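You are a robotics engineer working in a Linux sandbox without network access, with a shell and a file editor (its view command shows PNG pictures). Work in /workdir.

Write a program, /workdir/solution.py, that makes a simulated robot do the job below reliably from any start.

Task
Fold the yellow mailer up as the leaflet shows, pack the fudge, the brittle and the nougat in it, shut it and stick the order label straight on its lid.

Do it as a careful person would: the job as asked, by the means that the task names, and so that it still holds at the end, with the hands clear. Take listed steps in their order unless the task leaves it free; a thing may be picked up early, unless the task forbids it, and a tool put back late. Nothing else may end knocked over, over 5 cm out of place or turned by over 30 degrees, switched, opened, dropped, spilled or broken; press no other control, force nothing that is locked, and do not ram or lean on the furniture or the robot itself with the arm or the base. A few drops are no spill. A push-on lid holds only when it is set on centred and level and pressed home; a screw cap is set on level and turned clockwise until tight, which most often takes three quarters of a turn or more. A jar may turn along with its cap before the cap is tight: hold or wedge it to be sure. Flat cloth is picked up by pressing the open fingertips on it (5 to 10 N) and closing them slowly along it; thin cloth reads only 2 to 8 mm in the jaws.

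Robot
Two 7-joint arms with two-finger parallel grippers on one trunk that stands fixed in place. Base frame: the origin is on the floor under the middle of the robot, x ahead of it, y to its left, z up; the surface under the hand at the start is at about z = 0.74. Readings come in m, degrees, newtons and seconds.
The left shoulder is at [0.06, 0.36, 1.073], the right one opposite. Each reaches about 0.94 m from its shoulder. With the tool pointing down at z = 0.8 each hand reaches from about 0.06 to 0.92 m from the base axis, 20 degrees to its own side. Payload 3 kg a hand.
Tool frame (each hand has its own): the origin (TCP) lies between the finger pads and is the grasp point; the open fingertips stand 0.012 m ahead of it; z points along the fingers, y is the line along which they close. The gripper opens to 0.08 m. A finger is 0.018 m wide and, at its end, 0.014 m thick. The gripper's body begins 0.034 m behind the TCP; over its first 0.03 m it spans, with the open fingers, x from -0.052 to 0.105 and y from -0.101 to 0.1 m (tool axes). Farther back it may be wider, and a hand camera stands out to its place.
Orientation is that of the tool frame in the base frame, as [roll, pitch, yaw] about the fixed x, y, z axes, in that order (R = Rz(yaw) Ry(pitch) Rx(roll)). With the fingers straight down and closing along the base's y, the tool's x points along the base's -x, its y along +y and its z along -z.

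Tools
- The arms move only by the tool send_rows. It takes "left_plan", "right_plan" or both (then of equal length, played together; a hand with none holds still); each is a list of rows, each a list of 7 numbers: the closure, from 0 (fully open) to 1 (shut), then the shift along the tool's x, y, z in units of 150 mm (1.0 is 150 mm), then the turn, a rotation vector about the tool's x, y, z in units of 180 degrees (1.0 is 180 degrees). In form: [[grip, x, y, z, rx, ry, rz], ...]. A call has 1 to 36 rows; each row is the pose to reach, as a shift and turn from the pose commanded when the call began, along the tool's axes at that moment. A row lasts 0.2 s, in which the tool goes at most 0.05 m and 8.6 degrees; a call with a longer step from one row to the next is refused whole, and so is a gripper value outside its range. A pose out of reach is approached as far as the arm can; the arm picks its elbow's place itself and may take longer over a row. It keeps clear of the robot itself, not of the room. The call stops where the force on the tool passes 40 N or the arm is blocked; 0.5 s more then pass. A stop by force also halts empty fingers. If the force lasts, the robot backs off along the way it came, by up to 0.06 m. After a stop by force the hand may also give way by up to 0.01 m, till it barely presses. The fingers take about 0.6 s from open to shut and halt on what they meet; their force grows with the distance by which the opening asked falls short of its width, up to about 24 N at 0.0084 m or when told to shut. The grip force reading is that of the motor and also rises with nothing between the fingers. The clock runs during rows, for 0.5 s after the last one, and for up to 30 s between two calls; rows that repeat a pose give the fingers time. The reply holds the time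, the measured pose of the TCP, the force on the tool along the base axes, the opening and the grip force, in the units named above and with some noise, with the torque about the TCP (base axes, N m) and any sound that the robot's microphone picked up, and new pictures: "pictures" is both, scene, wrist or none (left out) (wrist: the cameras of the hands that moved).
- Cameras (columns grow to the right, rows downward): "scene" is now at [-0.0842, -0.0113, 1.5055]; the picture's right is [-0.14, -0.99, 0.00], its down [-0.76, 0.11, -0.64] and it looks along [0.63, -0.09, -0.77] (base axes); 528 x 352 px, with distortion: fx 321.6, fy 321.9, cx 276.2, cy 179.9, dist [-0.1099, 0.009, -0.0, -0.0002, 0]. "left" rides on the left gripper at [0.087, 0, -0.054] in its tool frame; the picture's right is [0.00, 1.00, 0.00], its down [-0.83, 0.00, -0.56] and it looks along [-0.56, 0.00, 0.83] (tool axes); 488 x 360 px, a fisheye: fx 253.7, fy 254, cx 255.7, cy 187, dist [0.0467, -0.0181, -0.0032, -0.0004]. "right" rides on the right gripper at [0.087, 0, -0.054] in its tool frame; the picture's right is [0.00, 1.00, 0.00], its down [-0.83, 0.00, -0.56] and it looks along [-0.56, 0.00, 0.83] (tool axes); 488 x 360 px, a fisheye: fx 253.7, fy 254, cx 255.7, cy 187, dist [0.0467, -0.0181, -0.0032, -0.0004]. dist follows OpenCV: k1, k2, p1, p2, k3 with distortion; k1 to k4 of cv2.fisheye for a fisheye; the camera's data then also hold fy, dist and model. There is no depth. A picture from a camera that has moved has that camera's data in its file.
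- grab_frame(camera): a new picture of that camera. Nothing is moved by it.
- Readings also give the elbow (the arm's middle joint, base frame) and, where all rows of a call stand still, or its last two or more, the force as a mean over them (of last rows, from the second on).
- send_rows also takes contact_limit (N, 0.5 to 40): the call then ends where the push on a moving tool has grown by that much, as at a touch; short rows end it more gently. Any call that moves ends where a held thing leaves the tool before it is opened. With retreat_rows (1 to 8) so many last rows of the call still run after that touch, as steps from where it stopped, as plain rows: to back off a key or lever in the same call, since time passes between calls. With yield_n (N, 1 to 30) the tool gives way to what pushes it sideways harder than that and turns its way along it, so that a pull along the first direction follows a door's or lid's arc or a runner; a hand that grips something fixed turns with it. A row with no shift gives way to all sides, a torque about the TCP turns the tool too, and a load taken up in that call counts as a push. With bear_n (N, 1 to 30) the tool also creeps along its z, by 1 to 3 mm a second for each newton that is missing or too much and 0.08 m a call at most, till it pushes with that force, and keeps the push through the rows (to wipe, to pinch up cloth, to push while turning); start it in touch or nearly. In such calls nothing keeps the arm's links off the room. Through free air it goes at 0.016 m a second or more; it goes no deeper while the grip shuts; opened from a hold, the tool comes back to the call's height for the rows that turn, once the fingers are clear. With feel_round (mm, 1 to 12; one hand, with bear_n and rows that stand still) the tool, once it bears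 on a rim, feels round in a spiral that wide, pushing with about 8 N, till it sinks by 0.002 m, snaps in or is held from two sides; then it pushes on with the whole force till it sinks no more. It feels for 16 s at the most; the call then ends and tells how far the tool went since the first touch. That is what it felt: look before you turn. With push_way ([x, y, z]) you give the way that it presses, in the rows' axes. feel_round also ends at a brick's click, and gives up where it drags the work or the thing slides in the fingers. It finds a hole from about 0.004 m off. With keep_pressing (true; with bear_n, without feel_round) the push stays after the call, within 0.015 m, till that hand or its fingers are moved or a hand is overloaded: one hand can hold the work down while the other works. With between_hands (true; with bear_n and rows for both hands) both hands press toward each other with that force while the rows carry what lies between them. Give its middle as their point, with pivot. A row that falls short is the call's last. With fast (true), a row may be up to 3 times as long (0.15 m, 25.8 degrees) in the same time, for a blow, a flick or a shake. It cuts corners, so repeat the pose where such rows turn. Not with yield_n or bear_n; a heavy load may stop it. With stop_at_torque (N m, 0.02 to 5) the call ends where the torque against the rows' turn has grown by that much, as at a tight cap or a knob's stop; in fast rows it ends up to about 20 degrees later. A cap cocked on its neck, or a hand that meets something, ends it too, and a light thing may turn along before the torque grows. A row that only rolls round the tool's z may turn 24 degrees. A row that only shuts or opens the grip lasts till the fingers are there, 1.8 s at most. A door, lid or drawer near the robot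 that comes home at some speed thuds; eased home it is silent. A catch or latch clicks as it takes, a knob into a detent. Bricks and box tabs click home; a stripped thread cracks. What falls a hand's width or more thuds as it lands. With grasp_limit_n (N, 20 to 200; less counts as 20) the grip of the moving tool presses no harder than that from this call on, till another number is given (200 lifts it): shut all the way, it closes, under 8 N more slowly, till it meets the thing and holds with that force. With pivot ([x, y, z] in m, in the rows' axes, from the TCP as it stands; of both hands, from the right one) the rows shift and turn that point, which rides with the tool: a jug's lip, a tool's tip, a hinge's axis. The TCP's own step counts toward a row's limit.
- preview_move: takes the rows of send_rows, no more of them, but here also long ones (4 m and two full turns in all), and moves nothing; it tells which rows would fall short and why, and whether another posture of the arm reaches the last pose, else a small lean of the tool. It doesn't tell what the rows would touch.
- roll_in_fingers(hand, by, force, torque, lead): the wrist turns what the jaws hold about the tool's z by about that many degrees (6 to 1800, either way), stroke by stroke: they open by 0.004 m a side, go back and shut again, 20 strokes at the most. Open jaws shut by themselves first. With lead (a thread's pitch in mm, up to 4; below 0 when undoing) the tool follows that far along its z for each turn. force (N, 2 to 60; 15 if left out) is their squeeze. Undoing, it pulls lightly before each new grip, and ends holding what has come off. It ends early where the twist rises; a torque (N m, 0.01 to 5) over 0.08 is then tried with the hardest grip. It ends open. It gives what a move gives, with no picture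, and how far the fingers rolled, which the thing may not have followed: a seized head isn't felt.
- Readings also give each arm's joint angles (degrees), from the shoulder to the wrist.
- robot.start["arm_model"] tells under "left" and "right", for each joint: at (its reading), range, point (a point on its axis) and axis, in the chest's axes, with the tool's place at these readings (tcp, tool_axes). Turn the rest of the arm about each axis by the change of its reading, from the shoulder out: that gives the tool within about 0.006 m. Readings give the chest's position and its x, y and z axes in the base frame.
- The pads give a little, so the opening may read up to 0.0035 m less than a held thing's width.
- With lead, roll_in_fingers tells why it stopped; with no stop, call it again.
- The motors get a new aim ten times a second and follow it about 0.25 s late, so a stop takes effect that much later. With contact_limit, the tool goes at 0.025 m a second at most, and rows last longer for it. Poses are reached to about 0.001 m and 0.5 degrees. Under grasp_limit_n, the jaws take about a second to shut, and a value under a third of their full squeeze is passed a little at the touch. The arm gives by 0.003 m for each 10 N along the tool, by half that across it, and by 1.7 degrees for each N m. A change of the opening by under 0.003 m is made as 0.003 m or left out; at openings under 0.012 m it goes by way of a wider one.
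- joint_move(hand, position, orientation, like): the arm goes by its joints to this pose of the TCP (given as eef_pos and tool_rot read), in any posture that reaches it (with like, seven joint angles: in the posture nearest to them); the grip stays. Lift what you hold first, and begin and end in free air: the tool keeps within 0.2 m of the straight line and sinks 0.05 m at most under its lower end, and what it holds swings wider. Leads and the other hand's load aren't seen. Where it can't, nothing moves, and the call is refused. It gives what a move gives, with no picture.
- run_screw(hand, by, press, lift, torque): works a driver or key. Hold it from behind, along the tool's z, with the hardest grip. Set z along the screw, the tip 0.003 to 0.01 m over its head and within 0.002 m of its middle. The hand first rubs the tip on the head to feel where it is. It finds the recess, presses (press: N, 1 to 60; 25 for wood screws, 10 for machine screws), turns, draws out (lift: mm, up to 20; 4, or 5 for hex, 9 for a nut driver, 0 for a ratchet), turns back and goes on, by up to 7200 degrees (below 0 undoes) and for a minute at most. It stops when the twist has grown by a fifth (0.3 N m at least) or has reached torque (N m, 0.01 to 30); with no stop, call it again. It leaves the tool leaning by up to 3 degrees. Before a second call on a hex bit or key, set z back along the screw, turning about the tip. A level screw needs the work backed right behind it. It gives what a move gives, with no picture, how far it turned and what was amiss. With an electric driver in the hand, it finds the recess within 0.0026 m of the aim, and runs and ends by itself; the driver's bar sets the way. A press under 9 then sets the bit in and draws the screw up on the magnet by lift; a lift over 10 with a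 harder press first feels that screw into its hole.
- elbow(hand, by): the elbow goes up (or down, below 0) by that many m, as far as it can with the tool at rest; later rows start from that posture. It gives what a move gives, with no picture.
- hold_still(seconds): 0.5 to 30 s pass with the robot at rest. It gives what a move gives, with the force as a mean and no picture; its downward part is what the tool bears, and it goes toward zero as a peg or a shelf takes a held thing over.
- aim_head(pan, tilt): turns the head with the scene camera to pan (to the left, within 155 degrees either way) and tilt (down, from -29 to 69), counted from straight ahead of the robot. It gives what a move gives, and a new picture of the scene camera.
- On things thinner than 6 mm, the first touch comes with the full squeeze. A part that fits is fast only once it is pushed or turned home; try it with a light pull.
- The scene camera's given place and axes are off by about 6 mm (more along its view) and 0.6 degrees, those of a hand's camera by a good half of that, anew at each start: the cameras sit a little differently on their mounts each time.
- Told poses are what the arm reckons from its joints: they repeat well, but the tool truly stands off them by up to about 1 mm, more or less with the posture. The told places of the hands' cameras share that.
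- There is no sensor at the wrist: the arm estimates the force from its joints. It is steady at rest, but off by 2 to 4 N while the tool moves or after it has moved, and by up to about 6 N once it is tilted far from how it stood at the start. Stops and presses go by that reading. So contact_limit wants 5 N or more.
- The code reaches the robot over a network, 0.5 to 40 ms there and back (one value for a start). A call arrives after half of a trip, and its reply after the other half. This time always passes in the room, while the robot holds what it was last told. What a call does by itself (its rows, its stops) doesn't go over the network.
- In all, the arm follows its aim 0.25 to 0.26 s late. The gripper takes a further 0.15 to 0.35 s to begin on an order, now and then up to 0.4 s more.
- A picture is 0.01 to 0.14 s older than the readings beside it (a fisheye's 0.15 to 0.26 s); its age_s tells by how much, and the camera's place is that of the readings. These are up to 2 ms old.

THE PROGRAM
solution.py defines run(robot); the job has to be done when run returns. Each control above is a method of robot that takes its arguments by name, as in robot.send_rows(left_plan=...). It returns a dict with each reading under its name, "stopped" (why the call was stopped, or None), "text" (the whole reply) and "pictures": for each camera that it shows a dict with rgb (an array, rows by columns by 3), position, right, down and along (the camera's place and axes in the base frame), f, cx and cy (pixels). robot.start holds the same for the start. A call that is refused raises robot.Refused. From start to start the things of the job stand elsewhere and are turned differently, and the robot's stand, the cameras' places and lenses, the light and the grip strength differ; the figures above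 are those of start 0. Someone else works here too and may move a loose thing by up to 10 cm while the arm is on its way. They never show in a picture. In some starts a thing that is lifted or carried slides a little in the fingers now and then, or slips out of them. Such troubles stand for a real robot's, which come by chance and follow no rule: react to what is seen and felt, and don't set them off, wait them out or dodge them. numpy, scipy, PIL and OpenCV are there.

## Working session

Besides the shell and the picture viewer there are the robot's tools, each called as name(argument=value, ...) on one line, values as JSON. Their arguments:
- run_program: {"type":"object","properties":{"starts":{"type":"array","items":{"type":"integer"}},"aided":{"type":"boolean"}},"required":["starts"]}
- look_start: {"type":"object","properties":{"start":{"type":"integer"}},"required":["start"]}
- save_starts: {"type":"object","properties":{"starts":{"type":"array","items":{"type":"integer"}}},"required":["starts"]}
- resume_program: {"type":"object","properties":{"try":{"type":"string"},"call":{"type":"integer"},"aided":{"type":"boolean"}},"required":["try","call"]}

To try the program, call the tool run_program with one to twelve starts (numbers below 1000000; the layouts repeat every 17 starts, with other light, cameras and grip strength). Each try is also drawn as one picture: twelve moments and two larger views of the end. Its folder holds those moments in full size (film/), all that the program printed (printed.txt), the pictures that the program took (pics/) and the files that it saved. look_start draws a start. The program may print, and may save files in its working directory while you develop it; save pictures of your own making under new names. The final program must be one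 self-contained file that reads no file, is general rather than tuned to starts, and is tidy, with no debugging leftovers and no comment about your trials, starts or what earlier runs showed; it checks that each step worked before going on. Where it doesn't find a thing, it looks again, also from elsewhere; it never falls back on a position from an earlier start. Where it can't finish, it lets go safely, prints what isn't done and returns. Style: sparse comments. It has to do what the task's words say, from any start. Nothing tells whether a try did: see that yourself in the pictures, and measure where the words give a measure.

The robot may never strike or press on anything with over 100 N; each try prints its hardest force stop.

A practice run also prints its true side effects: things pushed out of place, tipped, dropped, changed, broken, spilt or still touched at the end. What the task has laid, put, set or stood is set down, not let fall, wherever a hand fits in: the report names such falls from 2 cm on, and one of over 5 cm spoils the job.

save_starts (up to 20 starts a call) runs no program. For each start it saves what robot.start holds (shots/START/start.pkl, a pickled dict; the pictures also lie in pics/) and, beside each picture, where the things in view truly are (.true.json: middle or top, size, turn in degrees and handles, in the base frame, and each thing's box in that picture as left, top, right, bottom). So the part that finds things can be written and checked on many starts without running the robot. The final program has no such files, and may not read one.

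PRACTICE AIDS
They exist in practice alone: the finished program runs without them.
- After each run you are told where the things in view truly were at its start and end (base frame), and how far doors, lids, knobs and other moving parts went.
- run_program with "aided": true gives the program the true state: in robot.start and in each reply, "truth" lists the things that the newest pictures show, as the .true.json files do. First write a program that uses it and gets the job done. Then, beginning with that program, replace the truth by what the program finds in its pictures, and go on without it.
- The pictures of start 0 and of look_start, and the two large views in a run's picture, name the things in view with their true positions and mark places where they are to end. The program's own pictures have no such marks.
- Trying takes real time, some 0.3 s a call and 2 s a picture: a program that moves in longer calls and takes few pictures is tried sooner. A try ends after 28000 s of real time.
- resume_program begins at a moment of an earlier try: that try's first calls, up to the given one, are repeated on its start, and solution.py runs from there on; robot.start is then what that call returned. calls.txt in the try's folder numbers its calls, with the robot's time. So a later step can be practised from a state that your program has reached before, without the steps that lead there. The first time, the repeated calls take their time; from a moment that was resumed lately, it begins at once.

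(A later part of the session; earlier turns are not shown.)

```bash
cd /workdir; cat src/d_lid.py src/e_plan.py dev/dbg.py dev/o.py lg
```

```text
def on_lid(lid, s, n=0):
    """(v, h) of the point s along the lid and n off its inner face; lid is 0 when upright and 90 when shut."""
    return np.array([58.9 - s * sin(lid) - n * cos(lid), 60.9 + s * cos(lid) - n * sin(lid)])


def on_flap(lid, flap, r, n=0):
    return on_lid(lid, 114.3 + r * cos(flap) - n * sin(flap), r * sin(flap) + n * cos(flap))


def side_grip(B, side, h=36, gap=0, back=0):
    return B.half(side).pose((95, -33 - back, h), -90, (0, -14), gap)


def pinch_side(a, B, side):
    a.go(HAND[side], side_grip(B, side, 100, 50, 20), side_grip(B, side, 36, 50))
    a.go(HAND[side], side_grip(B, side, 36, 22), *[side_grip(B, side)] * 3)
    a.holds(HAND[side], 6, 14)
    a.go(HAND[side], side_grip(B, side, 33), step=2)


def flap_grip(B, side, lid, flap, gap=0, r=30):
    return B.half(side).pose((50, *on_flap(lid, flap, r)), 0, (0, -lid - flap), gap)


def pinch_flap(a, B, side, lid, flap):
    a.go(HAND[side], flap_grip(B, side, lid, flap, 76, 75), flap_grip(B, side, lid, flap, 76))
    a.go(HAND[side], flap_grip(B, side, lid, flap, 20), *[flap_grip(B, side, lid, flap)] * 3); rep(a, 'pinched')
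    a.holds(HAND[side], 1.2, 5)


def lean_lid(a, B, side, lid=5, by=27):
    """Sets the lid back, so that its wing is out of the rising side strip's way."""
    pinch_flap(a, B, side, lid, 0)
    a.go(HAND[side], *[flap_grip(B, side, lid - (lid + by) * t, 8 * t) for t in np.linspace(0, 1, 8)]); rep(a, 'leaned')
    a.wait(2)
    a.go(HAND[side], *[flap_grip(B, side, -8, 0, gap) for gap in (0, 50, 50, 50)], flap_grip(B, side, -8, 0, 50, 75))


def bend_flap(a, B, side, lid=0, flap=0):
    pinch_flap(a, B, side, lid, flap)
    a.go(HAND[side], *[flap_grip(B, side, lid - (lid + 35) * t, flap + (112 - flap) * t) for t in np.linspace(0, 1, 14)]); rep(a, 'bent')
    a.wait(3)
    a.go(HAND[side], flap_grip(B, side, -28, 90), *[flap_grip(B, side, -18, 66, gap) for gap in (0, 44, 44, 44)],
         flap_grip(B, side, -18, 66, 44, 85))


def turn_wing(a, B, side, lid=0, start=0):
    S, hand = B.half(side), HAND[side]

    def at(t, gap=0, out=0):
        r = 27 + out
        return S.pose((87 + r * cos(t), *on_lid(lid * (1 - t / 100), 78 + out, r * sin(t))), -t, (38 * cos(t), -38 * sin(t)), gap)
    a.go(hand, at(start, 70, 70), at(start, 70), at(start, 20), *[at(start)] * 3); rep(a, 'pinched')
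    a.holds(hand, 1.2, 5)
    a.go(hand, *map(at, arc(start, 100, 6))); rep(a, 'turned')
    a.wait(3)
    a.go(hand, *map(at, arc(92, 58, 9)), *[at(58, 40)] * 3, at(58, 40, 45))


def squeeze_wing(a, B, side):
    S, hand = B.half(side), HAND[side]

    def at(u, n, gap):
        return S.pose((u, *on_lid(0, 58, n)), 0, (64, 0), gap, at=(0, -gap / 2))
    a.go(hand, at(170, 15, 56).but((0, 0, 50)), at(125, 15, 56)); rep(a, 'beside')
    a.go(hand, at(78, 17, 56), step=8)
    a.go(hand, *[at(78, np.interp(gap, (25, 56), (22, 17)), gap) for gap in (45, 35, 25, 25, 25)], at(59, 22, 25), step=8)
    a.go(hand, *[at(59, 15.6, 17)] * 4); rep(a, 'squeezed')
    a.wait(3)
    a.go(hand, *[at(59, 20, 44)] * 3, at(125, 20, 44), at(190, 20, 44).but((0, 0, 60)))


def press_lid(a, B, side, start=72):
    def at(lid):
        return B.half(side).pose((20, *on_lid(lid, 88, -1.4)), 0, (0, -5), 70, at=(0, 35))
    a.go(HAND[side], *map(at, arc(start, 88, 3))); rep(a, 'l88')
    a.go(HAND[side], at(90).but((0, 0, -6)), step=1.5); rep(a, 'home')
    a.wait(3)
    a.go(HAND[side], at(90).but((0, 0, 8)), step=3)
    a.go(HAND[side], at(90).but((0, 0, 80)))


def shut_lid(a, B, side, start=-14):
    """Spans lid and flap like a tent, which steers the flap in behind the front wall."""
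    S, hand = B.half(side), HAND[side]

    def tent(lid, s, front, back):
        return S.pose((20, *on_lid(lid, s, (front - back) / 2)), 0, (0, -lid), front + back)

    def span(lid, flap=112, s=88):
        back, front = on_lid(lid, s, -1.4), on_flap(lid, flap, 30, -1.4)
        return S.pose((20, *(back + front) / 2), 0, (0, -heading(back - front)), np.linalg.norm(back - front))

    def leave(lid, lean, gap):
        return S.pose((20, *on_lid(lid, 88, -1.4)), 0, (0, -lean), gap, at=(0, gap / 2))
    a.go(hand, tent(start, 175, 24, 40), tent(start, 145, 24, 40))
    a.go(hand, tent(start, 108, 24, 40), tent(-8, 106, 26, 25), tent(-5, 105, 27, 12), *[span(-2, 110, 104)] * 3,
         span(-1, 111, 96), span(0), step=6); rep(a, 'span')
    release(a, B, HAND[-side])
    a.go(HAND[-side], side_grip(B, -side, 150, 40, 60).but(S.R @ (-110, 0, 0)))
    a.go(hand, *map(span, arc(3, 70, 3))); rep(a, 'l70')
    a.go(hand, leave(70, 20, 46), leave(71, 10, 56), *[leave(72, 5, 70)] * 2); rep(a, 'open')
    press_lid(a, B, side)


def label_grip(F, v, h, gap):
    """The lower finger's tip at the label's end. The hand comes from the side, but bends the label only lengthwise."""
    straight = F.pose((14, v, h), 180, (0, -38), gap, at=(0, -gap / 2))
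    return Pose.of(straight.p, straight.R @ turn((0, 52, 0)), gap)


def peel(a, F, hand):
    a.go(hand, label_grip(F, -79, 150, 32), label_grip(F, -69, 66, 32))
    a.go(hand, label_grip(F, -39, 66, 32), step=8); rep(a, 'at label')
    a.go(hand, *[label_grip(F, -28 - 0.34 * gap, 83.5 - 0.55 * gap, gap) for gap in (24, 16, 8, 0, 0, 0)]); rep(a, 'pinched')
    a.go(hand, label_grip(F, -24, 92, 0), label_grip(F, -4, 124, 0), step=4)
    a.go(hand, label_grip(F, -4, 165, 0), step=6); rep(a, 'peeled')
    a.holds(hand, 0.15, 2)


def lay_label(a, L, hand):
    """Sets the label's free end on the lid, lays it down and draws the lower finger out from under it."""
    a.go(hand, label_grip(L, 2, 165, 0), label_grip(L, 2, 126, 0)); rep(a, 'over')
    a.go(hand, *[label_grip(L, v, h, 0) for v, h in ((2, 115), (-8.5, 103), (-15.5, 92), (-19.5, 82))], step=2.5); rep(a, 'laid')
    a.wait(2)
    a.go(hand, *[label_grip(L, -19.5, 82, gap) for gap in (4, 8, 12, 16, 20, 20, 20)]); rep(a, 'open')
    a.go(hand, label_grip(L, -55, 82, 20), step=2.5); rep(a, 'drawn')
    a.go(hand, label_grip(L, -70, 140, 20))


def smooth_label(a, L, hand):
    a.go(hand, L.pose((0, 26, 120), -90, gap=0))
    for u, v in ((0, 28), (14, 28), (-14, 28), (-14, 9), (14, 9), (14, -9), (-14, -9), (-14, -28), (14, -28)):
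        a.go(hand, L.pose((u, v, 66), -90, gap=0), step=12)
        a.go(hand, *[L.pose((u, v, h), -90, gap=0) for h in (57, 57, 57, 66)], step=3)
    a.go(hand, L.pose((0, 0, 120), -90, gap=0))


def sweet_grip(F, az, h, gap):
    return Pose(F.o + (0, 0, TIP + h), az, gap=gap)


def lower(a, hand, pose, slack):
    """Goes down to the pose, or until something bears the hand no more than `slack` above it."""
    try:
        a.go(hand, pose, step=5, contact_limit=9)
    except Blocked:
        if a.aim[hand].p[2] > pose.p[2] + slack:
            raise


def open_and_rise(a, hand, gap, shift=(0, 0, 0)):
    opened = a.aim[hand].but(shift, gap=gap)
    a.go(hand, *[opened] * 4, opened.but((0, 0, 85)))


def pick(a, F, hand, az, width):
    gap = min(width + 26, 80)
    a.go(hand, sweet_grip(F, az, 26, gap))
    lower(a, hand, sweet_grip(F, az, 7, gap), 3)
    a.go(hand, *[sweet_grip(F, az, 7, width - 10)] * 4); rep(a, 'gripped')
    a.holds(hand, width - 6, width + 3)
    a.go(hand, sweet_grip(F, az, 30, width - 10), step=12)


def set_down(a, F, hand, az, width):
    a.go(hand, sweet_grip(F, az, 30, width - 10), step=35)
    a.holds(hand, width - 6, width + 3)
    lower(a, hand, sweet_grip(F, az, 7.5, width - 10), 10); rep(a, 'down')
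    open_and_rise(a, hand, min(width + 18, 80))


def put_in(a, B, hand, u):
    """Takes a sweet low to the mailer, over its wall and down: beside a wall, or with u = 0 between the other two."""
    side, lean = SIDE[hand], -6 * np.sign(u)
    u0, v0, _ = B.local(a.aim[hand].p) if hand in a.aim else (0, 0, 0)
    out = side * max(side * u0, 255)
    if v0 > 60:
        a.go(hand, a.aim[hand].but(B.R @ (out - u0, 0, 0)), step=35)
    a.go(hand, B.pose((side * 240, -8, 30), -90, gap=30), B.pose((side * 160, -8, 45), -90, gap=30), step=35)
    a.holds(hand, 34, 43)
    a.go(hand, *[B.pose((x, -4, h), -90, (lean, 0), 30) for x, h in ((side * 140, 80), (u, 80), (u, 40))], step=25)
    a.holds(hand, 34, 43)
    lower(a, hand, B.pose((u, -4, 21.5 if u == 0 else 13), -90, (lean, 0), 30), 10); rep(a, 'in')
    open_and_rise(a, hand, 47, B.R @ (lean / 2, 0, 0))


HAND_SHAPE = np.array([(x, y, z) for z, xs, ys in ((-34, (-15, 15), (-100, -50, 0, 50, 100)), (-75, (-31, 31), (-100, 0, 100)),
                                                   (-45, (-52,), (-18, 18)), (-35, (70, 105), (-20, 20)), (-75, (105,), (0,)),
                                                   (-140, (-45, 45), (-45, 45)), (-220, (-50, 50), (-50, 50)))
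                       for x in xs for y in ys])


def hand_points(pose):
    tips = [(x, y * (pose.gap / 2 + 14), TIP) for x in (-9, 9) for y in (-1, 1)]
    return np.vstack([HAND_SHAPE, tips]) @ pose.R.T + pose.p


def excess(x, limit, scale):
    return np.square(np.maximum(x - limit, 0) / scale)


class Sweep:
    """The room and the reach that the gestures play(arms, frame) need, and the headings at which the arms suit them."""

    def __init__(self, play, folds=None, yaw=0, slack=180):
        self.yaw, self.slack, rehearsal = yaw, slack, Rehearsal()
        play(rehearsal, ROOM)
        poses = {hand: list({id(s[hand]): s[hand] for s in rehearsal.steps if hand in s}.values()) for hand in rehearsal.aim}
        card = [face[0] for face in Mailer(ROOM, folds).faces()] if folds else []
        points = np.vstack([hand_points(pose) for way in poses.values() for pose in way] + card) - ROOM.o
        points = points[np.argsort(points[:, 2])]
        self.points = points[np.unique(np.round(points[:, :2] / 15), axis=0, return_index=True)[1]]
        self.poses = {hand: self.pack(way[::len(way) // 60 + 1]) for hand, way in poses.items()}

    @staticmethod
    def pack(poses):
        up = np.array([-pose.R[:, 2] for pose in poses])
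        return np.array([pose.p - ROOM.o for pose in poses]) + 207 * up, up, np.array([pose.az for pose in poses])

    def clearance(self, table, origins, yaw):
        points = self.points @ spin(yaw).T
        low, tall = points[points[:, 2] < FEEDER + 8], points[points[:, 2] < 275]
        tall = tall - 0.3 * tall[:, 2:] * (1, 0, 0)
        return np.minimum(table.room('feeder', origins[:, None] + low).min(1, initial=999),
                          table.room('leaflet', origins[:, None] + tall).min(1, initial=999))

    def strain(self, origins, yaw):
        cost = 0
        for hand, (wrist, up, az) in self.poses.items():
            wrist, up = origins[:, None] + wrist @ spin(yaw).T, up @ spin(yaw).T
            out = wrist - SHOULDER[hand]
            along = (out * up).sum(2)
            stretch = np.hypot(along, np.sqrt((out * out).sum(2) - along ** 2) - 88)
            cost += (excess(stretch, 680, 12) + excess(-stretch, -270, 30) + excess(-wrist[..., 0], -270, 20) +
                     excess(abs(wrist_turn(hand, wrist, az + yaw)), 140, 6)).max(1)
        return cost

    def cost(self, table, origins, yaw, wanted=30, rim=110):
        askew = excess(abs(wrap(yaw - self.yaw)), self.slack, 4)
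        if askew > 50:
            return np.full(len(origins), 1e4 + askew)
        overhang = -table.room('edge', origins[:, None] + self.points[self.points[:, 2] < 8] @ spin(yaw).T).min(1, initial=999)
        return (askew + self.strain(origins, yaw) + excess(-self.clearance(table, origins, yaw), -wanted, 6) +
                excess(overhang, 0, 40) + excess(-table.room('edge', origins), -rim, 15))

    def cost_at(self, table, frame):
        return float(self.cost(table, frame.o[None], frame.yaw)[0])

    def low_points(self, frame):
        return frame.world(self.points[self.points[:, 2] < 35])


def plan_drag(table, box, goals, holds):
    """The cheapest way to bring the mailer to where one of the goals has room: the hold's key and the frames on the way."""
    pivot = np.array([0, 0 if box.folds['back'] > 60 else 48, 0])
    start = box.frame.world(pivot)
    x, y = (np.arange(start[i] - (start[i] - low) // 15 * 15, high, 15) for i, low, high in ((0, 330, 780), (1, -300, 300)))
    yaws = -90 + wrap(box.frame.yaw + 90) + np.arange(-240, 241, 6)
    yaws = yaws[abs(yaws + 90) < 186]
    places = spots(ROOM, x, y).reshape(-1, 3)
    shape = len(yaws), len(x), len(y)
    first = tuple(np.argmin(abs(axis - value)) for axis, value in ((wrap(yaws - box.frame.yaw), 0), (x, start[0]), (y, start[1])))

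    def costs(sweep):
        return np.array([sweep.cost(table, places - spin(yaw) @ pivot, yaw) for yaw in yaws]).reshape(shape)
    ends, best = np.min([costs(goal) for goal in goals], 0) + excess(abs(y), 30, 150), (np.inf,)
    moves = np.indices((3, 3, 3)).reshape(3, -1).T - 1
    lengths = 0.06 * np.linalg.norm(moves * (1.5, 1, 1), axis=1)
    for key, hold in holds.items():
        toll = 0.2 * costs(hold)
        total = np.full(shape, 1e6)
        total[first] = 5 * toll[first]
        for _ in range(70):
            total = np.minimum(total, ndimage.grey_erosion(total, structure=-lengths.reshape(3, 3, 3), mode='nearest') + toll)
        price, way = (total + ends).min(), [np.array(np.unravel_index((total + ends).argmin(), shape))]
        if price < best[0]:
            while tuple(way[-1]) != first:
                near = np.clip(way[-1] + moves, 0, np.array(shape) - 1)
                way.append(near[np.argmin(total[tuple(near.T)] + lengths + 1e6 * (near == way[-1]).all(1))])
            way = np.array([(x[i], y[j], yaws[k]) for k, i, j in way[::-1]])
            way[1:-1] = (way[:-2] + way[1:-1] + way[2:]) / 3
            best = price, key, [Frame(np.array([*p, TABLE]) - spin(yaw) @ pivot, yaw) for *p, yaw in way]
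    return best[1:]

import pickle, time, traceback
LOG=[]; KNOWN={}; DATA=[]; T0=time.time(); TRUST=True
def log(*a):
    LOG.append(' '.join(str(x) for x in a)); open('log.txt','w').write('\n'.join(LOG)+'\n')
def short(n): return ''.join(w[0] for w in n[14:].split())
KEY={'front':'fw','back':'bw','lid':'l','flap':'tf'}
for s_,n_ in ((1,'r'),(-1,'l')): KEY.update({(k_,s_):n_+v_ for k_,v_ in (('front ear','fe'),('back ear','be'),('wing','lw'),('outer','ow'),('top','wt'),('inner','iw'))})
def note(r):
    for t in r.get('truth') or []: KNOWN[t['name']]=t
def angs(r): return {short(t['name']):t['now'] for t in r.get('truth') or [] if 'now' in t}
def frame_of(t): return Frame((t['centre'][0]*1000,t['centre'][1]*1000,740),t['yaw'])
def fmt(v): return '['+','.join('%.0f'%x if abs(x)>=9.5 else '%.1f'%x for x in v)+']'
def rep(a,tag):
    if not isinstance(a,Arms): return
    tag=re.sub(r'np.float64\((-?\d+)\.\d*\)',r'\1',re.sub(r'<[^>]*object[^>]*>','',tag)); r=a.reply; note(r); t=KNOWN.get('yellow mailer'); s=''; F=frame_of(t) if t else ROOM
    for h in HANDS:
        p=F.local(a.measured(h).p)
        if p[2]<240: s+=f" {h[0].upper()}{fmt(p)} F{fmt(np.array(r[h+'_contact_force'])@F.R)} g{a.gap(h):.1f}"
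    if tag[:2] in('==','ST'): s+=''.join(' '+h[0]+str([round(q) for q in r[h+'_joint angles']]).replace(' ','') for h in HANDS if h+'_joint angles' in r)
    extra=[l[:200] for l in r['text'].split('\n') if 'as far as' in l or 'heard' in l]
    log(tag,r['time_s'],' '.join(f'{k}={v:.0f}' for k,v in angs(r).items() if abs(v)>2.4 and abs(v-90)>2.4),f"<{F.o[0]:.0f},{F.o[1]:.0f} y{F.yaw:.0f} t{t['tilt']}>" if t else '',s,*extra)
class Spy:
    def __init__(s,robot): s.r=robot; s.start=robot.start; s.Refused=robot.Refused; s.fresh={}; s.n=0; note(robot.start)
    def __getattr__(s,name):
        def call(**k):
            r=getattr(s.r,name)(**k); note(r); s.n+=1
            if name!='grab_frame': s.fresh={}
            s.fresh.update(angs(r)); return r
        return call
def keep(c,kind,views,**more):
    DATA.append(dict(kind=kind,views=[(v.picture,v.mount.copy()) for v in views],known=dict(KNOWN),fresh=dict(c.robot.fresh),t=c.arms.reply['time_s'],**more))
    pickle.dump(DATA[-1],open('look%03d.pkl'%len(DATA),'wb'))
def miss(f,name,span=360):
    return fmt([*frame_of(KNOWN[name]).local(f.o)[:2],wrap(f.yaw-KNOWN[name]['yaw'],span)]) if f and name in KNOWN else (f and fmt([*f.o[:2],f.yaw]))
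def seen(c,views,guesses,box,share):
    keep(c,'look',views,guesses=guesses,prior=(c.box.frame.o,c.box.frame.yaw,c.box.folds)); A=c.robot.fresh
    names={n for g in guesses for n in g[0]}|{n for n in KEY if abs(A.get(KEY[n],box.folds[n])-box.folds[n])>5}
    log(f'look#{len(DATA)} call {c.robot.n} t={c.arms.reply["time_s"]} rt={time.time()-T0:.0f} share={share:.2f}',miss(box.frame,'yellow mailer'),*[f"{KEY[n]}={box.folds[n]:.0f}/{A.get(KEY[n],np.nan):.0f}" for n in KEY if n in names])
    if TRUST or not A: return box,share
    F=frame_of(KNOWN['yellow mailer'])
    return box.but(F if apart(F,box.frame)>6 else None,{n:A[KEY[n]] for n in KEY if abs(A.get(KEY[n],box.folds[n])-box.folds[n])>5}),1
def surveyed(c,views,share):
    keep(c,'survey',views); log('survey',c.arms.reply['time_s'],round(share,2),miss(c.box.frame,'yellow mailer'),miss(c.label,'order label'))
def preview(a,hand,*way):
    path=a.interpolate({hand:way},60,20)[hand]
    t=a.robot.preview_move(**{hand+'_plan':a.rows(hand,path[:36])})['text']; return f'{len(path)} '+t[:260].replace('\n',' ')

def sighted(c,name,view,found):
    keep(c,'sweet',[view],name=name); log(f'sweet#{len(DATA)}',name,miss(found,name,180))
def planned(c,hold,frames,costs,now):
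    log(f'plan rt={time.time()-T0:.0f}',hold,len(frames),fmt([*frames[-1].o[:2],frames[-1].yaw]),min(costs,key=costs.get),'%.1f now %.1f'%(min(costs.values()),now))
def packed(c,name):
    t=KNOWN.get(name)
    if t: B=frame_of(KNOWN['yellow mailer']); log('packed',name,fmt(B.local(1000*np.array(t['centre']))),round(wrap(t['yaw']-B.yaw,180)),t.get('tilt'))
def labelled(c,view,found,share):
    keep(c,'label',[view]); log(f'label#{len(DATA)} share={share:.2f}',miss(found,'order label'),fmt([*c.box.frame.local(found.o)[:2],wrap(found.yaw-c.box.frame.yaw)]))
def state(c):
    fr=lambda f:(f.o,f.yaw)
    return dict(maps=c.table.maps,box=fr(c.box.frame),folds=c.box.folds,label=fr(c.label),sweets={k:fr(f) for k,f in c.sweets.items()},mounts=c.mounts)
def restore(c,d):
    c.table=Table.__new__(Table); c.table.maps=d['maps']; c.box=Mailer(Frame(*d['box']),d['folds']); c.label=Frame(*d['label'])
    c.sweets={k:Frame(*f) for k,f in d['sweets'].items()}; c.mounts=d['mounts']
FIRST,LAST,SAVED=0,6,None
def staged(c,steps):
    def wrapped(i,name,f):
        def g():
            f(); pickle.dump(state(c),open(f'cell{i}.pkl','wb')); log(f'#### {name} done, call {c.robot.n}, t={c.arms.reply["time_s"]}, rt={time.time()-T0:.0f}')
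        return name,g
    if SAVED: restore(c,SAVED)
    return [wrapped(i,*s) for i,s in enumerate(steps) if FIRST<=i<=LAST]
TRUST=False
#!/bin/bash
# lg START [regex]: log of the latest run on that start (RUN=nnn for another)
d=$(ls -d /workdir/runs/${RUN}*_start$1 | tail -1); echo $d
grep -E "${2:-.}" $d/log.txt | grep -v '^  ' | sed -E 's/ out of reach, approached as far as the arm can//; s/; the commanded pose is now the measured one//; s/ \(the readings are from after the stop\)//; s/the arm would meet //g; s/ degrees//g; s/short by //g; s/ rt=[0-9]+//; s/\/nan//g' | if [ -z "$P" ]; then sed -E 's/ g[0-9.]+//g; s/ ([LR])\[[^]]*\] F/ \1/g'; else cat; fi | cut -c1-${W:-190}
```

run_program(starts=[9,0,11,14], aided=true)

```text
start 9: the program ran to its end; ended at 611 s after 395 calls; force stops 3, the hardest at 48 N; side effects: none; picture: runs/059_start9/film.png
truly, at the start (base frame, m): yellow mailer middle [0.629, -0.001, 0.741], turned -172.0 degrees; fudge middle [0.499, 0.239, 0.748], turned 129.0 degrees; yellow mailer inside top [0.629, -0.005, 0.743], turned -172.0 degrees; brittle middle [0.656, 0.316, 0.748], turned -70.0 degrees; nougat middle [0.496, 0.387, 0.748], turned 102.0 degrees; order label middle [0.46, -0.359, 0.815], turned -112.0 degrees; yellow mailer right back ear middle [0.522, -0.105, 0.741], turned to 0.0 degrees (shut 90.0, open 0.0); yellow mailer right lid wing middle [0.547, -0.192, 0.741], turned to 0.0 degrees (shut 90.0, open 0.0); yellow mailer right outer wall middle [0.502, -0.02, 0.741], turned to -0.0 degrees (shut 90.0, open 0.0); yellow mailer back wall middle [0.642, -0.089, 0.741], turned to -0.0 degrees (shut 90.0, open 0.0); yellow mailer right wall top middle [0.469, -0.025, 0.741],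 turned to 0.0 degrees (shut 90.0, open 0.0); yellow mailer right inner wall middle [0.437, -0.029, 0.741], turned to 0.0 degrees (shut 90.0, open 0.0); yellow mailer lid middle [0.654, -0.175, 0.741], turned to -0.0 degrees (shut 90.0, open 0.0); yellow mailer right front ear middle [0.496, 0.068, 0.741], turned to -0.0 degrees (shut 90.0, open 0.0); yellow mailer tuck flap middle [0.666, -0.257, 0.741], turned to -0.0 degrees (shut 90.0, open 0.0); yellow mailer front wall middle [0.616, 0.086, 0.741], turned to 0.0 degrees (shut 90.0, open 0.0)
truly, at the end (base frame, m): yellow mailer middle [0.484, 0.122, 0.741], turned -76.0 degrees; fudge middle [0.585, 0.535, 0.748], turned 129.0 degrees; yellow mailer inside top [0.488, 0.123, 0.743], turned -76.0 degrees; brittle middle [0.66, 0.432, 0.748], turned -69.0 degrees; nougat middle [0.496, 0.461, 0.748], turned 102.0 degrees; order label middle [0.46, -0.359, 0.815], turned -112.0 degrees; label feeder middle [0.5, -0.376, 0.777], turned -112.0 degrees; yellow mailer left lid wing middle [0.512, 0.241, 0.859], turned to 1.5 degrees (shut 90.0, open 0.0); yellow mailer left inner wall middle [0.436, 0.309, 0.742], turned to 0.9 degrees (shut 90.0, open 0.0); yellow mailer left wall top middle [0.444, 0.278, 0.742], turned to 0.8 degrees (shut 90.0, open 0.0); yellow mailer left back ear middle [0.521, 0.255, 0.769], turned to -19.3 degrees (shut 90.0, open 0.0); yellow mailer left front ear middle [0.386, 0.219, 0.769], turned to -24.8 degrees (shut 90.0, open 0.0); yellow mailer left outer wall middle [0.452, 0.246, 0.742], turned to 0.0 degrees (shut 90.0, open 0.0); yellow mailer tuck flap middle [0.534, 0.134, 0.941], turned to 0.9 degrees (shut 90.0, open 0.0); yellow mailer lid middle [0.54, 0.136, 0.858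], turned to 6.4 degrees (shut 90.0, open 0.0)
truly, parts that move: yellow mailer right back ear turns from 90 (shut) to 0 (open) degrees: 0 at the start, -43.8 to 127.3 on the way, 71.4 at the end; yellow mailer right lid wing turns from 90 (shut) to 0 (open) degrees: 0 at the start, -1.4 to 0.1 on the way, -0.5 at the end; yellow mailer right outer wall turns from 90 (shut) to 0 (open) degrees: -0 at the start, -3.6 to 90.5 on the way, 13.1 at the end; yellow mailer back wall turns from 90 (shut) to 0 (open) degrees: -0 at the start, -0 to 151.9 on the way, 87.5 at the end; yellow mailer right wall top turns from 90 (shut) to 0 (open) degrees: 0 at the start, -0.1 to 85.9 on the way, 46.6 at the end; yellow mailer right inner wall turns from 90 (shut) to 0 (open) degrees: 0 at the start, 0 to 115.6 on the way, 62.5 at the end; yellow mailer lid turns from 90 (shut) to 0 (open) degrees: -0 at the start, -0 to 18.7 on the way, 6.4 at the end; yellow mailer right front ear turns from 90 (shut) to 0 (open) degrees: -0 at the start, -49.5 to 144.9 on the way, 81.3 at the end
Not done (the card does not stay folded): fold the side walls, pack the sweets, shut the mailer, stick the label on

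start 0: the program ran to its end; ended at 622 s after 401 calls; force stops 4, the hardest at 45 N; side effects: none; picture: runs/059_start0/film.png
truly, at the start (base frame, m): yellow mailer middle [0.667, -0.172, 0.741], turned 67.0 degrees; fudge middle [0.442, 0.135, 0.748], turned 175.0 degrees; yellow mailer inside top [0.663, -0.17, 0.743], turned 67.0 degrees; brittle middle [0.559, 0.17, 0.748], turned 162.0 degrees; nougat middle [0.637, 0.235, 0.748], turned 87.0 degrees; order label middle [0.476, -0.45, 0.815], turned -90.0 degrees; yellow mailer right inner wall middle [0.743, 0.006, 0.741], turned to 0.0 degrees (shut 90.0, open 0.0); yellow mailer right back ear middle [0.634, -0.026, 0.741], turned to 0.0 degrees (shut 90.0, open 0.0); yellow mailer right lid wing middle [0.547, -0.002, 0.741], turned to 0.0 degrees (shut 90.0, open 0.0); yellow mailer right wall top middle [0.73, -0.024, 0.741], turned to 0.0 degrees (shut 90.0, open 0.0); yellow mailer right outer wall middle [0.717, -0.054, 0.741], turned to -0.0 degrees (shut 90.0, open 0.0); label feeder middle [0.519, -0.45, 0.777], turned -90.0 degrees; yellow mailer left back ear middle [0.539, -0.249, 0.741], turned to 0.0 degrees (shut 90.0, open 0.0); yellow mailer left lid wing middle [0.461, -0.202, 0.741], turned to 0.0 degrees (shut 90.0, open 0.0); yellow mailer left wall top middle [0.603, -0.32, 0.741], turned to 0.0 degrees (shut 90.0, open 0.0); yellow mailer left inner wall middle [0.59, -0.349, 0.741], turned to 0.0 degrees (shut 90.0, open 0.0)
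truly, at the end (base frame, m): yellow mailer middle [0.488, 0.048, 0.741], turned -60.0 degrees; fudge middle [0.537, 0.475, 0.748], turned 174.0 degrees; yellow mailer inside top [0.491, 0.05, 0.743], turned -60.0 degrees; brittle middle [0.434, 0.416, 0.748], turned 162.0 degrees; nougat middle [0.675, 0.416, 0.748], turned 89.0 degrees; order label middle [0.476, -0.45, 0.815], turned -90.0 degrees; label feeder middle [0.519, -0.45, 0.777], turned -90.0 degrees; yellow mailer left lid wing middle [0.487, 0.174, 0.859], turned to 1.5 degrees (shut 90.0, open 0.0); yellow mailer left inner wall middle [0.39, 0.215, 0.743], turned to 0.9 degrees (shut 90.0, open 0.0); yellow mailer left back ear middle [0.486, 0.186, 0.769], turned to -17.0 degrees (shut 90.0, open 0.0); yellow mailer left wall top middle [0.407, 0.187, 0.742], turned to 0.9 degrees (shut 90.0, open 0.0); yellow mailer left outer wall middle [0.423, 0.159, 0.742], turned to 0.1 degrees (shut 90.0, open 0.0); yellow mailer tuck flap middle [0.544, 0.081, 0.941], turned to 1.0 degrees (shut 90.0, open 0.0)
truly, parts that move: yellow mailer right inner wall turns from 90 (shut) to 0 (open) degrees: 0 at the start, 0 to 112.3 on the way, 58.4 at the end; yellow mailer right back ear turns from 90 (shut) to 0 (open) degrees: 0 at the start, -40.5 to 125.5 on the way, 82.2 at the end; yellow mailer right lid wing turns from 90 (shut) to 0 (open) degrees: 0 at the start, -0.9 to 0.1 on the way, -0.7 at the end; yellow mailer right wall top turns from 90 (shut) to 0 (open) degrees: 0 at the start, 0 to 78.1 on the way, 45.5 at the end; yellow mailer right outer wall turns from 90 (shut) to 0 (open) degrees: -0 at the start, -0 to 90.5 on the way, 38.7 at the end; yellow mailer left back ear turns from 90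 (shut) to 0 (open) degrees: 0 at the start, -40.5 to 0.1 on the way, -17 at the end; yellow mailer left lid wing turns from 90 (shut) to 0 (open) degrees: 0 at the start, 0 to 7.8 on the way, 1.5 at the end; yellow mailer left wall top turns from 90 (shut) to 0 (open) degrees: 0 at the start, -0.2 to 1.7 on the way, 0.9 at the end
Not done (the card does not stay folded): fold the side walls, pack the sweets, shut the mailer, stick the label on

start 11: the program ran to its end; ended at 168 s after 130 calls; force stops 0; side effects: sw nougat broken; picture: runs/059_start11/film.png
truly, at the start (base frame, m): yellow mailer middle [0.596, -0.115, 0.741], turned 56.0 degrees; fudge middle [0.453, 0.298, 0.748], turned -141.0 degrees; yellow mailer inside top [0.593, -0.113, 0.743], turned 56.0 degrees; brittle middle [0.794, 0.308, 0.748], turned 82.0 degrees; nougat middle [0.703, 0.177, 0.748], turned 159.0 degrees; order label middle [0.65, -0.382, 0.815], turned -55.0 degrees; label feeder middle [0.685, -0.357, 0.777], turned -55.0 degrees; yellow mailer left front ear middle [0.6, -0.264, 0.741], turned to -0.0 degrees (shut 90.0, open 0.0); yellow mailer front wall middle [0.669, -0.165, 0.741], turned to 0.0 degrees (shut 90.0, open 0.0); yellow mailer left outer wall middle [0.524, -0.22, 0.741], turned to -0.0 degrees (shut 90.0, open 0.0); yellow mailer right inner wall middle [0.705, 0.045, 0.741], turned to 0.0 degrees (shut 90.0, open 0.0); yellow mailer left wall top middle [0.506, -0.248, 0.741], turned to 0.0 degrees (shut 90.0, open 0.0); yellow mailer right back ear middle [0.592, 0.034, 0.741], turned to 0.0 degrees (shut 90.0, open 0.0); yellow mailer right lid wing middle [0.512, 0.075, 0.741], turned to 0.0 degrees (shut 90.0,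 open 0.0); yellow mailer right wall top middle [0.687, 0.018, 0.741], turned to 0.0 degrees (shut 90.0, open 0.0); yellow mailer left inner wall middle [0.487, -0.274, 0.741], turned to 0.0 degrees (shut 90.0, open 0.0)
truly, at the end (base frame, m): yellow mailer middle [0.596, -0.115, 0.741], turned 56.0 degrees; fudge middle [0.632, 0.415, 0.748], turned -141.0 degrees; yellow mailer inside top [0.593, -0.113, 0.743], turned 56.0 degrees; brittle middle [0.794, 0.308, 0.748], turned 82.0 degrees; nougat middle [0.704, 0.186, 0.748], turned 153.0 degrees; order label middle [0.65, -0.382, 0.815], turned -55.0 degrees; yellow mailer left inner wall middle [0.487, -0.274, 0.741], turned to 0.0 degrees (shut 90.0, open 0.0); yellow mailer left wall top middle [0.506, -0.248, 0.741], turned to 0.0 degrees (shut 90.0, open 0.0); label feeder middle [0.685, -0.357, 0.777], turned -55.0 degrees; yellow mailer left outer wall middle [0.524, -0.22, 0.741], turned to -0.0 degrees (shut 90.0, open 0.0); yellow mailer left front ear middle [0.6, -0.264, 0.741], turned to -0.0 degrees (shut 90.0, open 0.0); yellow mailer left back ear middle [0.456, -0.166, 0.741], turned to 0.0 degrees (shut 90.0, open 0.0)
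truly, parts that move: yellow mailer left front ear turns from 90 (shut) to 0 (open) degrees: -0 at the start, -0 to -0 on the way, -0 at the end; yellow mailer front wall turns from 90 (shut) to 0 (open) degrees: 0 at the start, 0 to 0 on the way, 0 at the end; yellow mailer left outer wall turns from 90 (shut) to 0 (open) degrees: -0 at the start, -0 to -0 on the way, -0 at the end; yellow mailer right inner wall turns from 90 (shut) to 0 (open) degrees: 0 at the start, 0 to 0 on the way, 0 at the end; yellow mailer left wall top turns from 90 (shut) to 0 (open) degrees: 0 at the start, 0 to 0 on the way, 0 at the end; yellow mailer right back ear turns from 90 (shut) to 0 (open) degrees: 0 at the start, 0 to 0 on the way, 0 at the end; yellow mailer right lid wing turns from 90 (shut) to 0 (open) degrees: 0 at the start, 0 to 0 on the way, 0 at the end; yellow mailer right wall top turns from 90 (shut) to 0 (open) degrees: 0 at the start, 0 to 0 on the way, 0 at the end
Not done (the card does not stay folded): fold the front wall, fold the back wall, fold the side walls, pack the sweets, shut the mailer, stick the label on

start 14: the program ran to its end; ended at 1043 s after 702 calls; force stops 6, the hardest at 40 N; side effects: sw label is still touched; picture: runs/059_start14/film.png
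truly, at the start (base frame, m): yellow mailer middle [0.534, 0.005, 0.741], turned -74.0 degrees; fudge middle [0.683, 0.345, 0.748], turned 5.0 degrees; yellow mailer inside top [0.538, 0.006, 0.743], turned -74.0 degrees; brittle middle [0.585, 0.244, 0.748], turned -4.0 degrees; nougat middle [0.494, 0.308, 0.748], turned -106.0 degrees; order label middle [0.578, -0.385, 0.815], turned -61.0 degrees; yellow mailer right front ear middle [0.483, -0.136, 0.741], turned to -0.0 degrees (shut 90.0, open 0.0); yellow mailer right outer wall middle [0.569, -0.118, 0.741], turned to -0.0 degrees (shut 90.0, open 0.0); yellow mailer right wall top middle [0.578, -0.15, 0.741], turned to 0.0 degrees (shut 90.0, open 0.0); yellow mailer right inner wall middle [0.587, -0.181, 0.741], turned to 0.0 degrees (shut 90.0, open 0.0); yellow mailer left inner wall middle [0.481, 0.191, 0.741], turned to 0.0 degrees (shut 90.0, open 0.0); yellow mailer left back ear middle [0.585, 0.145, 0.741], turned to 0.0 degrees (shut 90.0, open 0.0); yellow mailer left wall top middle [0.49, 0.159, 0.741], turned to 0.0 degrees (shut 90.0, open 0.0); yellow mailer front wall middle [0.449, -0.019, 0.741], turned to 0.0 degrees (shut 90.0, open 0.0); yellow mailer right back ear middle [0.651, -0.088, 0.741], turned to 0.0 degrees (shut 90.0, open 0.0); yellow mailer left lid wing middle [0.674, 0.158, 0.741], turned to 0.0 degrees (shut 90.0, open 0.0)
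truly, at the end (base frame, m): order label middle [0.408, -0.52, 0.992], turned 0.0 degrees; label feeder middle [0.615, -0.364, 0.777], turned -61.0 degrees
truly, parts that move: yellow mailer right front ear turns from 90 (shut) to 0 (open) degrees: -0 at the start, -55.6 to 146.5 on the way, 89.5 at the end; yellow mailer right outer wall turns from 90 (shut) to 0 (open) degrees: -0 at the start, -0 to 90.5 on the way, 89.5 at the end; yellow mailer right wall top turns from 90 (shut) to 0 (open) degrees: 0 at the start, 0 to 94.3 on the way, 92.9 at the end; yellow mailer right inner wall turns from 90 (shut) to 0 (open) degrees: 0 at the start, 0 to 109.8 on the way, 86.4 at the end; yellow mailer left inner wall turns from 90 (shut) to 0 (open) degrees: 0 at the start, 0 to 108.4 on the way, 89.4 at the end; yellow mailer left back ear turns from 90 (shut) to 0 (open) degrees: 0 at the start, -49 to 128.8 on the way, 89.5 at the end; yellow mailer left wall top turns from 90 (shut) to 0 (open) degrees: 0 at the start, -0.2 to 98.4 on the way, 89.9 at the end; yellow mailer front wall turns from 90 (shut) to 0 (open) degrees: 0 at the start, 0 to 154 on the way, 89.3 at the end
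Not done (the label was not seen on the lid): stick the label on
```

```bash
cd /workdir; ./lg 9 | tail -75
```

```text
pressed 371.7 riw=111 llw=5 rwt=69 lbe=-19 <525,104 y-93 t0>  L[-1.2,4.8,-0.6] R[10,-4.9,27]
STOP stopped in row 3 (right hand): the force on the tool passed its limit at 40 N off 8 372.7 riw=97 rwt=69 lbe=-19 <523,101 y-92 t0>  L[-1.7,3.7,0.7] R[0.2,-0.1,5.4] l[-35,23,44,129,25,35,
opened 374.6 riw=94 rwt=76 lbe=-19 <521,102 y-91 t1>  L[-1.5,3.6,0.4] R[-1.5,-1.6,19]
home 375.7 riw=94 rwt=77 lbe=-19 <521,102 y-91 t0>  L[-1.5,3.5,0.4] R[-0.4,-3.0,28]
shut 378.5 riw=111 llw=5 rwt=69 lbe=-19 <524,103 y-93 t0>  L[-0.9,4.9,0.7] R[-1.7,0.5,2.2]
pressed 380.4 riw=111 llw=5 rwt=69 lbe=-19 <524,103 y-93 t0>  L[-1.5,4.9,0.0] R[4.4,-5.5,25]
opened 381.9 riw=108 llw=4 rwt=70 lbe=-19 <524,103 y-93 t0>  L[-2.5,3.7,1.0] R[1.3,-4.2,21]
home 383.0 riw=108 llw=4 rwt=70 lbe=-19 <524,103 y-93 t0>  L[-2.8,3.8,0.7] R[2.1,-5.6,28]
shut 385.9 riw=112 llw=5 rwt=68 lbe=-19 <524,103 y-93 t0>  L[-2.2,3.6,0.3] R[0.2,-1.3,2.0]
pressed 387.8 riw=112 llw=5 rwt=68 lbe=-19 <524,103 y-93 t0>  L[-2.3,3.7,-0.4] R[7.2,-6.2,26]
opened 389.3 riw=107 llw=4 rwt=70 lbe=-19 <524,103 y-92 t0>  L[-1.6,3.0,0.5] R[-0.5,-5.0,20]
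home 390.4 riw=107 llw=4 rwt=70 lbe=-19 <524,103 y-92 t0>  L[-2.0,3.3,0.1] R[1.7,-5.9,28]
look#19 call 265 t=399.2 share=0.99 [-0.4,-0.3,-0.4] fw=88 bw=89 l=9 tf=1/1 rfe=88 rbe=83/90 rlw=3/-0 row=88/90 rwt=96/67 riw=90/66 lfe=-26/-25 lbe=-18/-19 llw=4/1 low=-1 lwt=1/1 liw=2/1
look#20 call 270 t=403.8 share=0.99 [0.2,0.4,-0.4]
== pinch_front('left', -1) 403.8 lfe=-25 l=6 riw=66 lbe=-19 <523,102 y-91 t0>  L[-0.1,2.2,0.3] l[-37,10,59,159,-6,13,-65] r[76,-1,-50,130,-1,51,-63]
== first_side(1, 9) 410.9 lfe=-25 lbe=-19 l=6 <524,102 y-91 t0>  L[1.0,1.2,9.4] R[0.3,0.6,0.1] l[-16,24,32,147,-25,12,-54] r[62,20,-37,137,64,33,-117]
rolled 412.9 lfe=-25 low=7 lbe=-19 l=6 riw=66 <523,104 y-91 t9>  L[-0.0,2.1,1.2] R[-0.0,1.4,1.5]
under 416.4 lfe=-25 low=7 row=51 rwt=43 lbe=-19 <523,104 y-91 t9>  L[-1.2,1.1,0.1] R[-0.0,0.9,1.2]
lowered 419.0 lfe=-25 rwt=43 row=50 riw=65 lbe=-19 <524,103 y-91 t0>  L[-0.9,1.4,9.5] R[-0.0,1.0,1.2]
s92 425.1 lfe=-25 riw=65 rwt=43 row=50 lbe=-19 l=6 <524,102 y-91 t0>  L[0.3,1.8,9.0] R[0.7,0.4,1.8]
open 427.8 lfe=-25 riw=65 rwt=43 row=50 lbe=-19 l=6 <524,102 y-91 t0>  L[-0.1,2.3,9.0] R[1.8,1.5,0.2]
flat 430.6 riw=66 lfe=-25 rwt=56 row=47 l=6 <525,103 y-91 t0>  L[-0.2,1.9,10] R[3.1,-2.0,16]
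astride 431.7 riw=56 lfe=-25 rwt=64 row=50 l=6 <525,104 y-91 t0>  L[-4.9,2.8,8.3] R[14,-1.0,19]
poked 439.4 llw=6 riw=56 rwt=64 row=49 lbe=-19 l=13 <521,113 y-89 t0>  L[-3.4,4.2,0.4] R[4.3,-0.3,15]
STOP stopped in row 4 (right hand): the force on the tool passed its limit at 44 N off 25 440.6 riw=56 rwt=65 row=46 lbe=-19 l=8 <519,114 y-88 t0>  L[-1.5,3.8,0.5] R[1.5,-2.0,6.9] l[-56,33,6
BLOCKED stopped in row 4 (right hand): the force on the tool passed its limit at 44 N
== unwound 457.1 riw=57 l=7 rwt=46 row=44 lfe=-25 <513,116 y-85 t0>  R[1.3,0.7,1.2] l[38,-16,-34,136,-10,58,-78] r[107,31,-66,122,28,45,27]
== unwound 462.2 riw=57 rwt=46 l=7 lbe=-19 lfe=-25 row=44 <513,116 y-85 t0>  l[38,-16,-33,136,-10,58,-78] r[63,-5,-35,126,-4,58,-61]
look#21 call 303 t=464.9 share=0.85 [0.5,0.8,0.2] fw=88 bw=92 l=6/7 tf=4/1 rfe=32 rbe=37 rlw=1/-0 row=46/44 rwt=56/46 riw=87/57 lfe=8 lbe=-21/-19 llw=-7/2 low=-0 lwt=2/1 liw=1/1
look#22 call 308 t=468.8 share=0.99 [0.4,0.7,-0.2] rfe=31/86 lfe=8/-25
== pinch_front('left', -1) 468.8 lfe=-25 l=7 lbe=-19 rfe=86 <513,116 y-85 t0>  L[-1.0,3.1,0.9] l[60,4,-27,160,36,14,-87] r[62,0,-35,129,0,51,-64]
== first_side(1, 5) 476.2 lfe=-25 rwt=46 lbe=-19 riw=57 <513,116 y-85 t0>  L[-0.6,-0.6,11] R[-0.2,0.1,1.6] l[49,20,-18,148,54,15,-105] r[50,21,-26,132,56,34,-117]
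rolled 478.2 lfe=-25 low=6 rwt=46 lbe=-19 row=44 <513,117 y-85 t9>  L[-0.0,2.2,-0.8] R[0.0,0.5,1.2]
under 481.7 lfe=-25 low=6 rwt=46 row=44 lbe=-19 <513,117 y-85 t9>  L[-0.4,2.6,-0.4] R[0.3,0.5,1.0]
lowered 484.3 lfe=-25 rwt=46 row=44 riw=57 rfe=86 rbe=85 lbe=-19 <513,116 y-85 t0>  L[-1.2,1.4,6.8] R[0.3,0.7,1.0]
s92 491.6 lfe=-25 riw=57 rwt=46 rfe=86 row=44 rbe=85 <513,116 y-85 t0>  L[-0.7,2.4,7.4] R[0.8,0.1,0.7]
open 494.6 lfe=-25 riw=57 rwt=46 rfe=86 row=44 rbe=85 <513,116 y-85 t0>  L[-1.0,3.1,7.1] R[-0.2,0.2,-0.4]
flat 498.0 riw=65 rfe=86 lfe=-25 row=41 rwt=59 rbe=84 <513,116 y-85 t0>  L[-1.2,2.6,5.4] R[4.6,-0.9,8.1]
astride 499.1 riw=56 rfe=101 lfe=-25 rwt=66 row=44 rbe=101 <513,118 y-85 t0>  L[-5.5,0.9,7.2] R[11,-0.7,15]
poked 507.0 llw=6 riw=55 rfe=86 rwt=66 row=43 rbe=85 lbe=-19 l=11 <508,125 y-83 t0>  L[-2.9,4.0,1.0] R[4.7,0.5,14]
STOP stopped in row 5 (right hand): the force on the tool passed its limit at 48 N off 30 508.4 llw=3 riw=57 rfe=85 row=42 rwt=65 rbe=85 lbe=-19 l=9 <506,125 y-82 t0>  L[-1.3,4.0,1.2] R[-1.1
BLOCKED stopped in row 5 (right hand): the force on the tool passed its limit at 48 N
== unwound 520.6 riw=57 l=7 rwt=46 rfe=85 rbe=85 row=40 <499,129 y-79 t0>  R[-0.2,1.8,1.1] l[75,-39,-65,135,-38,69,-59] r[32,15,13,121,-18,43,53]
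== unwound 525.3 riw=57 l=7 rwt=46 lbe=-19 rfe=85 row=40 <499,129 y-79 t0>  l[74,-39,-65,135,-38,69,-59] r[84,-8,-54,126,-7,58,-56]
look#23 call 341 t=527.2 share=0.97 [-0.1,0.5,0.3] fw=88 bw=88 l=8/7 tf=4/1 rfe=92 rbe=92 rlw=1/-0 row=41/40 rwt=54/46 riw=81/57 lfe=-24 lbe=-20/-19 llw=3/2 low=-1 lwt=3/1 liw=2/1
look#24 call 346 t=531.9 share=0.99 [0.4,1.0,0.2] rfe=92/85
== pinch_front('left', -1) 531.9 lfe=-25 l=7 lbe=-19 rfe=85 <499,129 y-79 t0>  L[-0.7,0.3,0.2] l[123,-11,-104,165,-22,9,-38] r[84,-1,-56,130,-1,51,-61]
== first_side(1, 7) 538.8 lfe=-25 rwt=46 riw=57 lbe=-19 row=40 <500,129 y-79 t0>  L[-3.2,-1.0,13] R[0.6,-0.2,0.6] l[152,-24,-142,152,-51,9,-21] r[62,27,-38,127,59,42,-122]
rolled 540.8 lfe=-25 low=6 rwt=46 lbe=-19 row=40 riw=57 <500,130 y-79 t9>  L[0.0,1.1,0.0] R[1.0,0.1,0.7]
under 544.6 lfe=-25 low=6 rwt=46 row=40 lbe=-19 riw=57 <500,130 y-79 t9>  L[0.4,2.3,0.8] R[0.2,1.0,-0.3]
lowered 547.2 lfe=-25 rwt=46 row=40 riw=57 rfe=86 rbe=83 lbe=-19 <500,129 y-79 t0>  L[-2.2,-0.8,10] R[-0.3,1.3,-0.3]
s92 553.4 lfe=-25 riw=57 rwt=46 rfe=86 row=40 rbe=83 lbe=-19 <500,129 y-79 t0>  L[-1.8,-0.4,9.1] R[1.9,0.2,-0.5]
open 556.5 lfe=-25 riw=57 rwt=46 rfe=86 row=40 rbe=83 lbe=-19 <500,129 y-79 t0>  L[-1.3,-0.2,8.9] R[1.5,0.7,0.7]
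flat 559.2 rfe=85 riw=65 lfe=-25 row=37 rwt=59 rbe=83 <500,129 y-79 t0>  L[-1.5,0.2,8.5] R[4.3,-1.0,10]
astride 560.3 riw=53 rfe=101 lfe=-25 row=41 rwt=70 rbe=101 <500,131 y-78 t0>  L[-5.2,0.1,9.1] R[12,-4.3,18]
poked 567.8 llw=6 riw=53 rfe=85 row=38 rwt=71 rbe=83 lbe=-19 l=13 <494,138 y-76 t0>  L[-3.0,4.4,0.6] R[4.1,-1.5,14]
down 569.5 rfe=81 riw=82 rbe=80 rwt=74 l=7 lbe=-19 <474,155 y-70 t0>  L[-0.7,2.7,-0.2] R[1.0,0.5,1.5]
near 571.0 rfe=80 riw=73 rbe=80 rwt=84 l=6 lbe=-19 <476,147 y-71 t0>  L[-0.9,2.9,-0.3] R[-1.3,-1.6,4.9]
shut 572.8 rfe=80 riw=73 row=-4 rbe=80 rwt=86 l=6 lbe=-19 <477,146 y-71 t0>  L[-1.0,2.9,-0.3] R[-2.2,-0.5,8.3]
pressed 574.6 rfe=80 riw=97 rbe=81 rwt=65 l=6 lbe=-19 <477,146 y-71 t0>  L[-1.1,2.5,-0.7] R[-0.2,-3.0,24]
opened 576.2 rfe=81 riw=108 rwt=57 rbe=81 l=6 lbe=-19 <477,146 y-71 t1>  L[-0.7,2.9,-0.1] R[-0.8,1.1,18]
home 577.3 rfe=81 riw=116 rbe=81 rwt=51 l=6 lbe=-19 <477,146 y-71 t2>  L[-0.7,3.0,-0.1] R[-1.0,-0.2,24]
shut 580.1 rfe=85 riw=103 row=3 rbe=85 rwt=66 lbe=-19 l=6 <485,131 y-74 t0>  L[-0.8,2.8,-0.1] R[-1.3,0.3,1.0]
pressed 582.0 rfe=85 riw=104 rbe=85 rwt=69 lbe=-19 l=6 <485,131 y-74 t0>  L[-0.8,2.9,-0.1] R[2.6,-2.4,21]
opened 583.5 rfe=86 riw=106 rbe=86 rwt=74 lbe=-19 l=6 <485,123 y-73 t0>  L[-0.9,3.1,0.1] R[0.1,1.6,5.0]
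home 584.6 rfe=86 riw=106 rbe=86 rwt=74 lbe=-19 l=6 <485,123 y-73 t0>  L[-1.0,3.1,0.1] R[0.7,1.5,13]
shut 587.6 rfe=87 riw=98 row=6 rbe=87 rwt=72 lbe=-19 l=6 <486,129 y-76 t0>  L[-1.0,3.0,0.0] R[-0.6,0.8,1.7]
pressed 589.5 rfe=87 riw=101 row=6 rbe=87 rwt=72 lbe=-19 l=6 <486,129 y-76 t0>  L[-1.0,3.0,0.0] R[1.9,2.4,19]
opened 591.0 rfe=86 riw=104 rbe=86 rwt=75 lbe=-19 l=6 <484,122 y-76 t0>  L[-0.6,3.2,-0.7] R[0.3,1.1,4.2]
home 592.1 rfe=86 riw=104 rbe=86 rwt=75 lbe=-19 l=6 <484,122 y-76 t0>  L[-0.7,3.3,-0.7] R[0.1,-0.2,13]
look#25 call 390 t=601.8 share=0.78 [-0.0,-0.4,0.0] fw=87 bw=85 l=8/6 tf=4/1 rfe=93/81 rbe=75/71 rlw=2/-0 row=91/13 rwt=90/47 riw=90/62 lfe=-22 lbe=-19/-19 llw=4/2 low=-1 lwt=2 liw=2/1
Traceback (most recent call last):
<run_path>.Failed: the card does not stay folded
== unwound 605.7 riw=62 rwt=47 rfe=81 rbe=71 row=13 l=6 lbe=-19 <484,122 y-76 t0>  l[67,-41,-59,140,-37,69,-59] r[105,-6,-74,131,-7,51,-54]
== unwound 608.8 riw=62 l=6 lbe=-19 rwt=47 rfe=81 rbe=71 <484,122 y-76 t0>  l[67,-41,-59,140,-37,69,-59] r[73,-11,-41,130,-9,58,-52]
```

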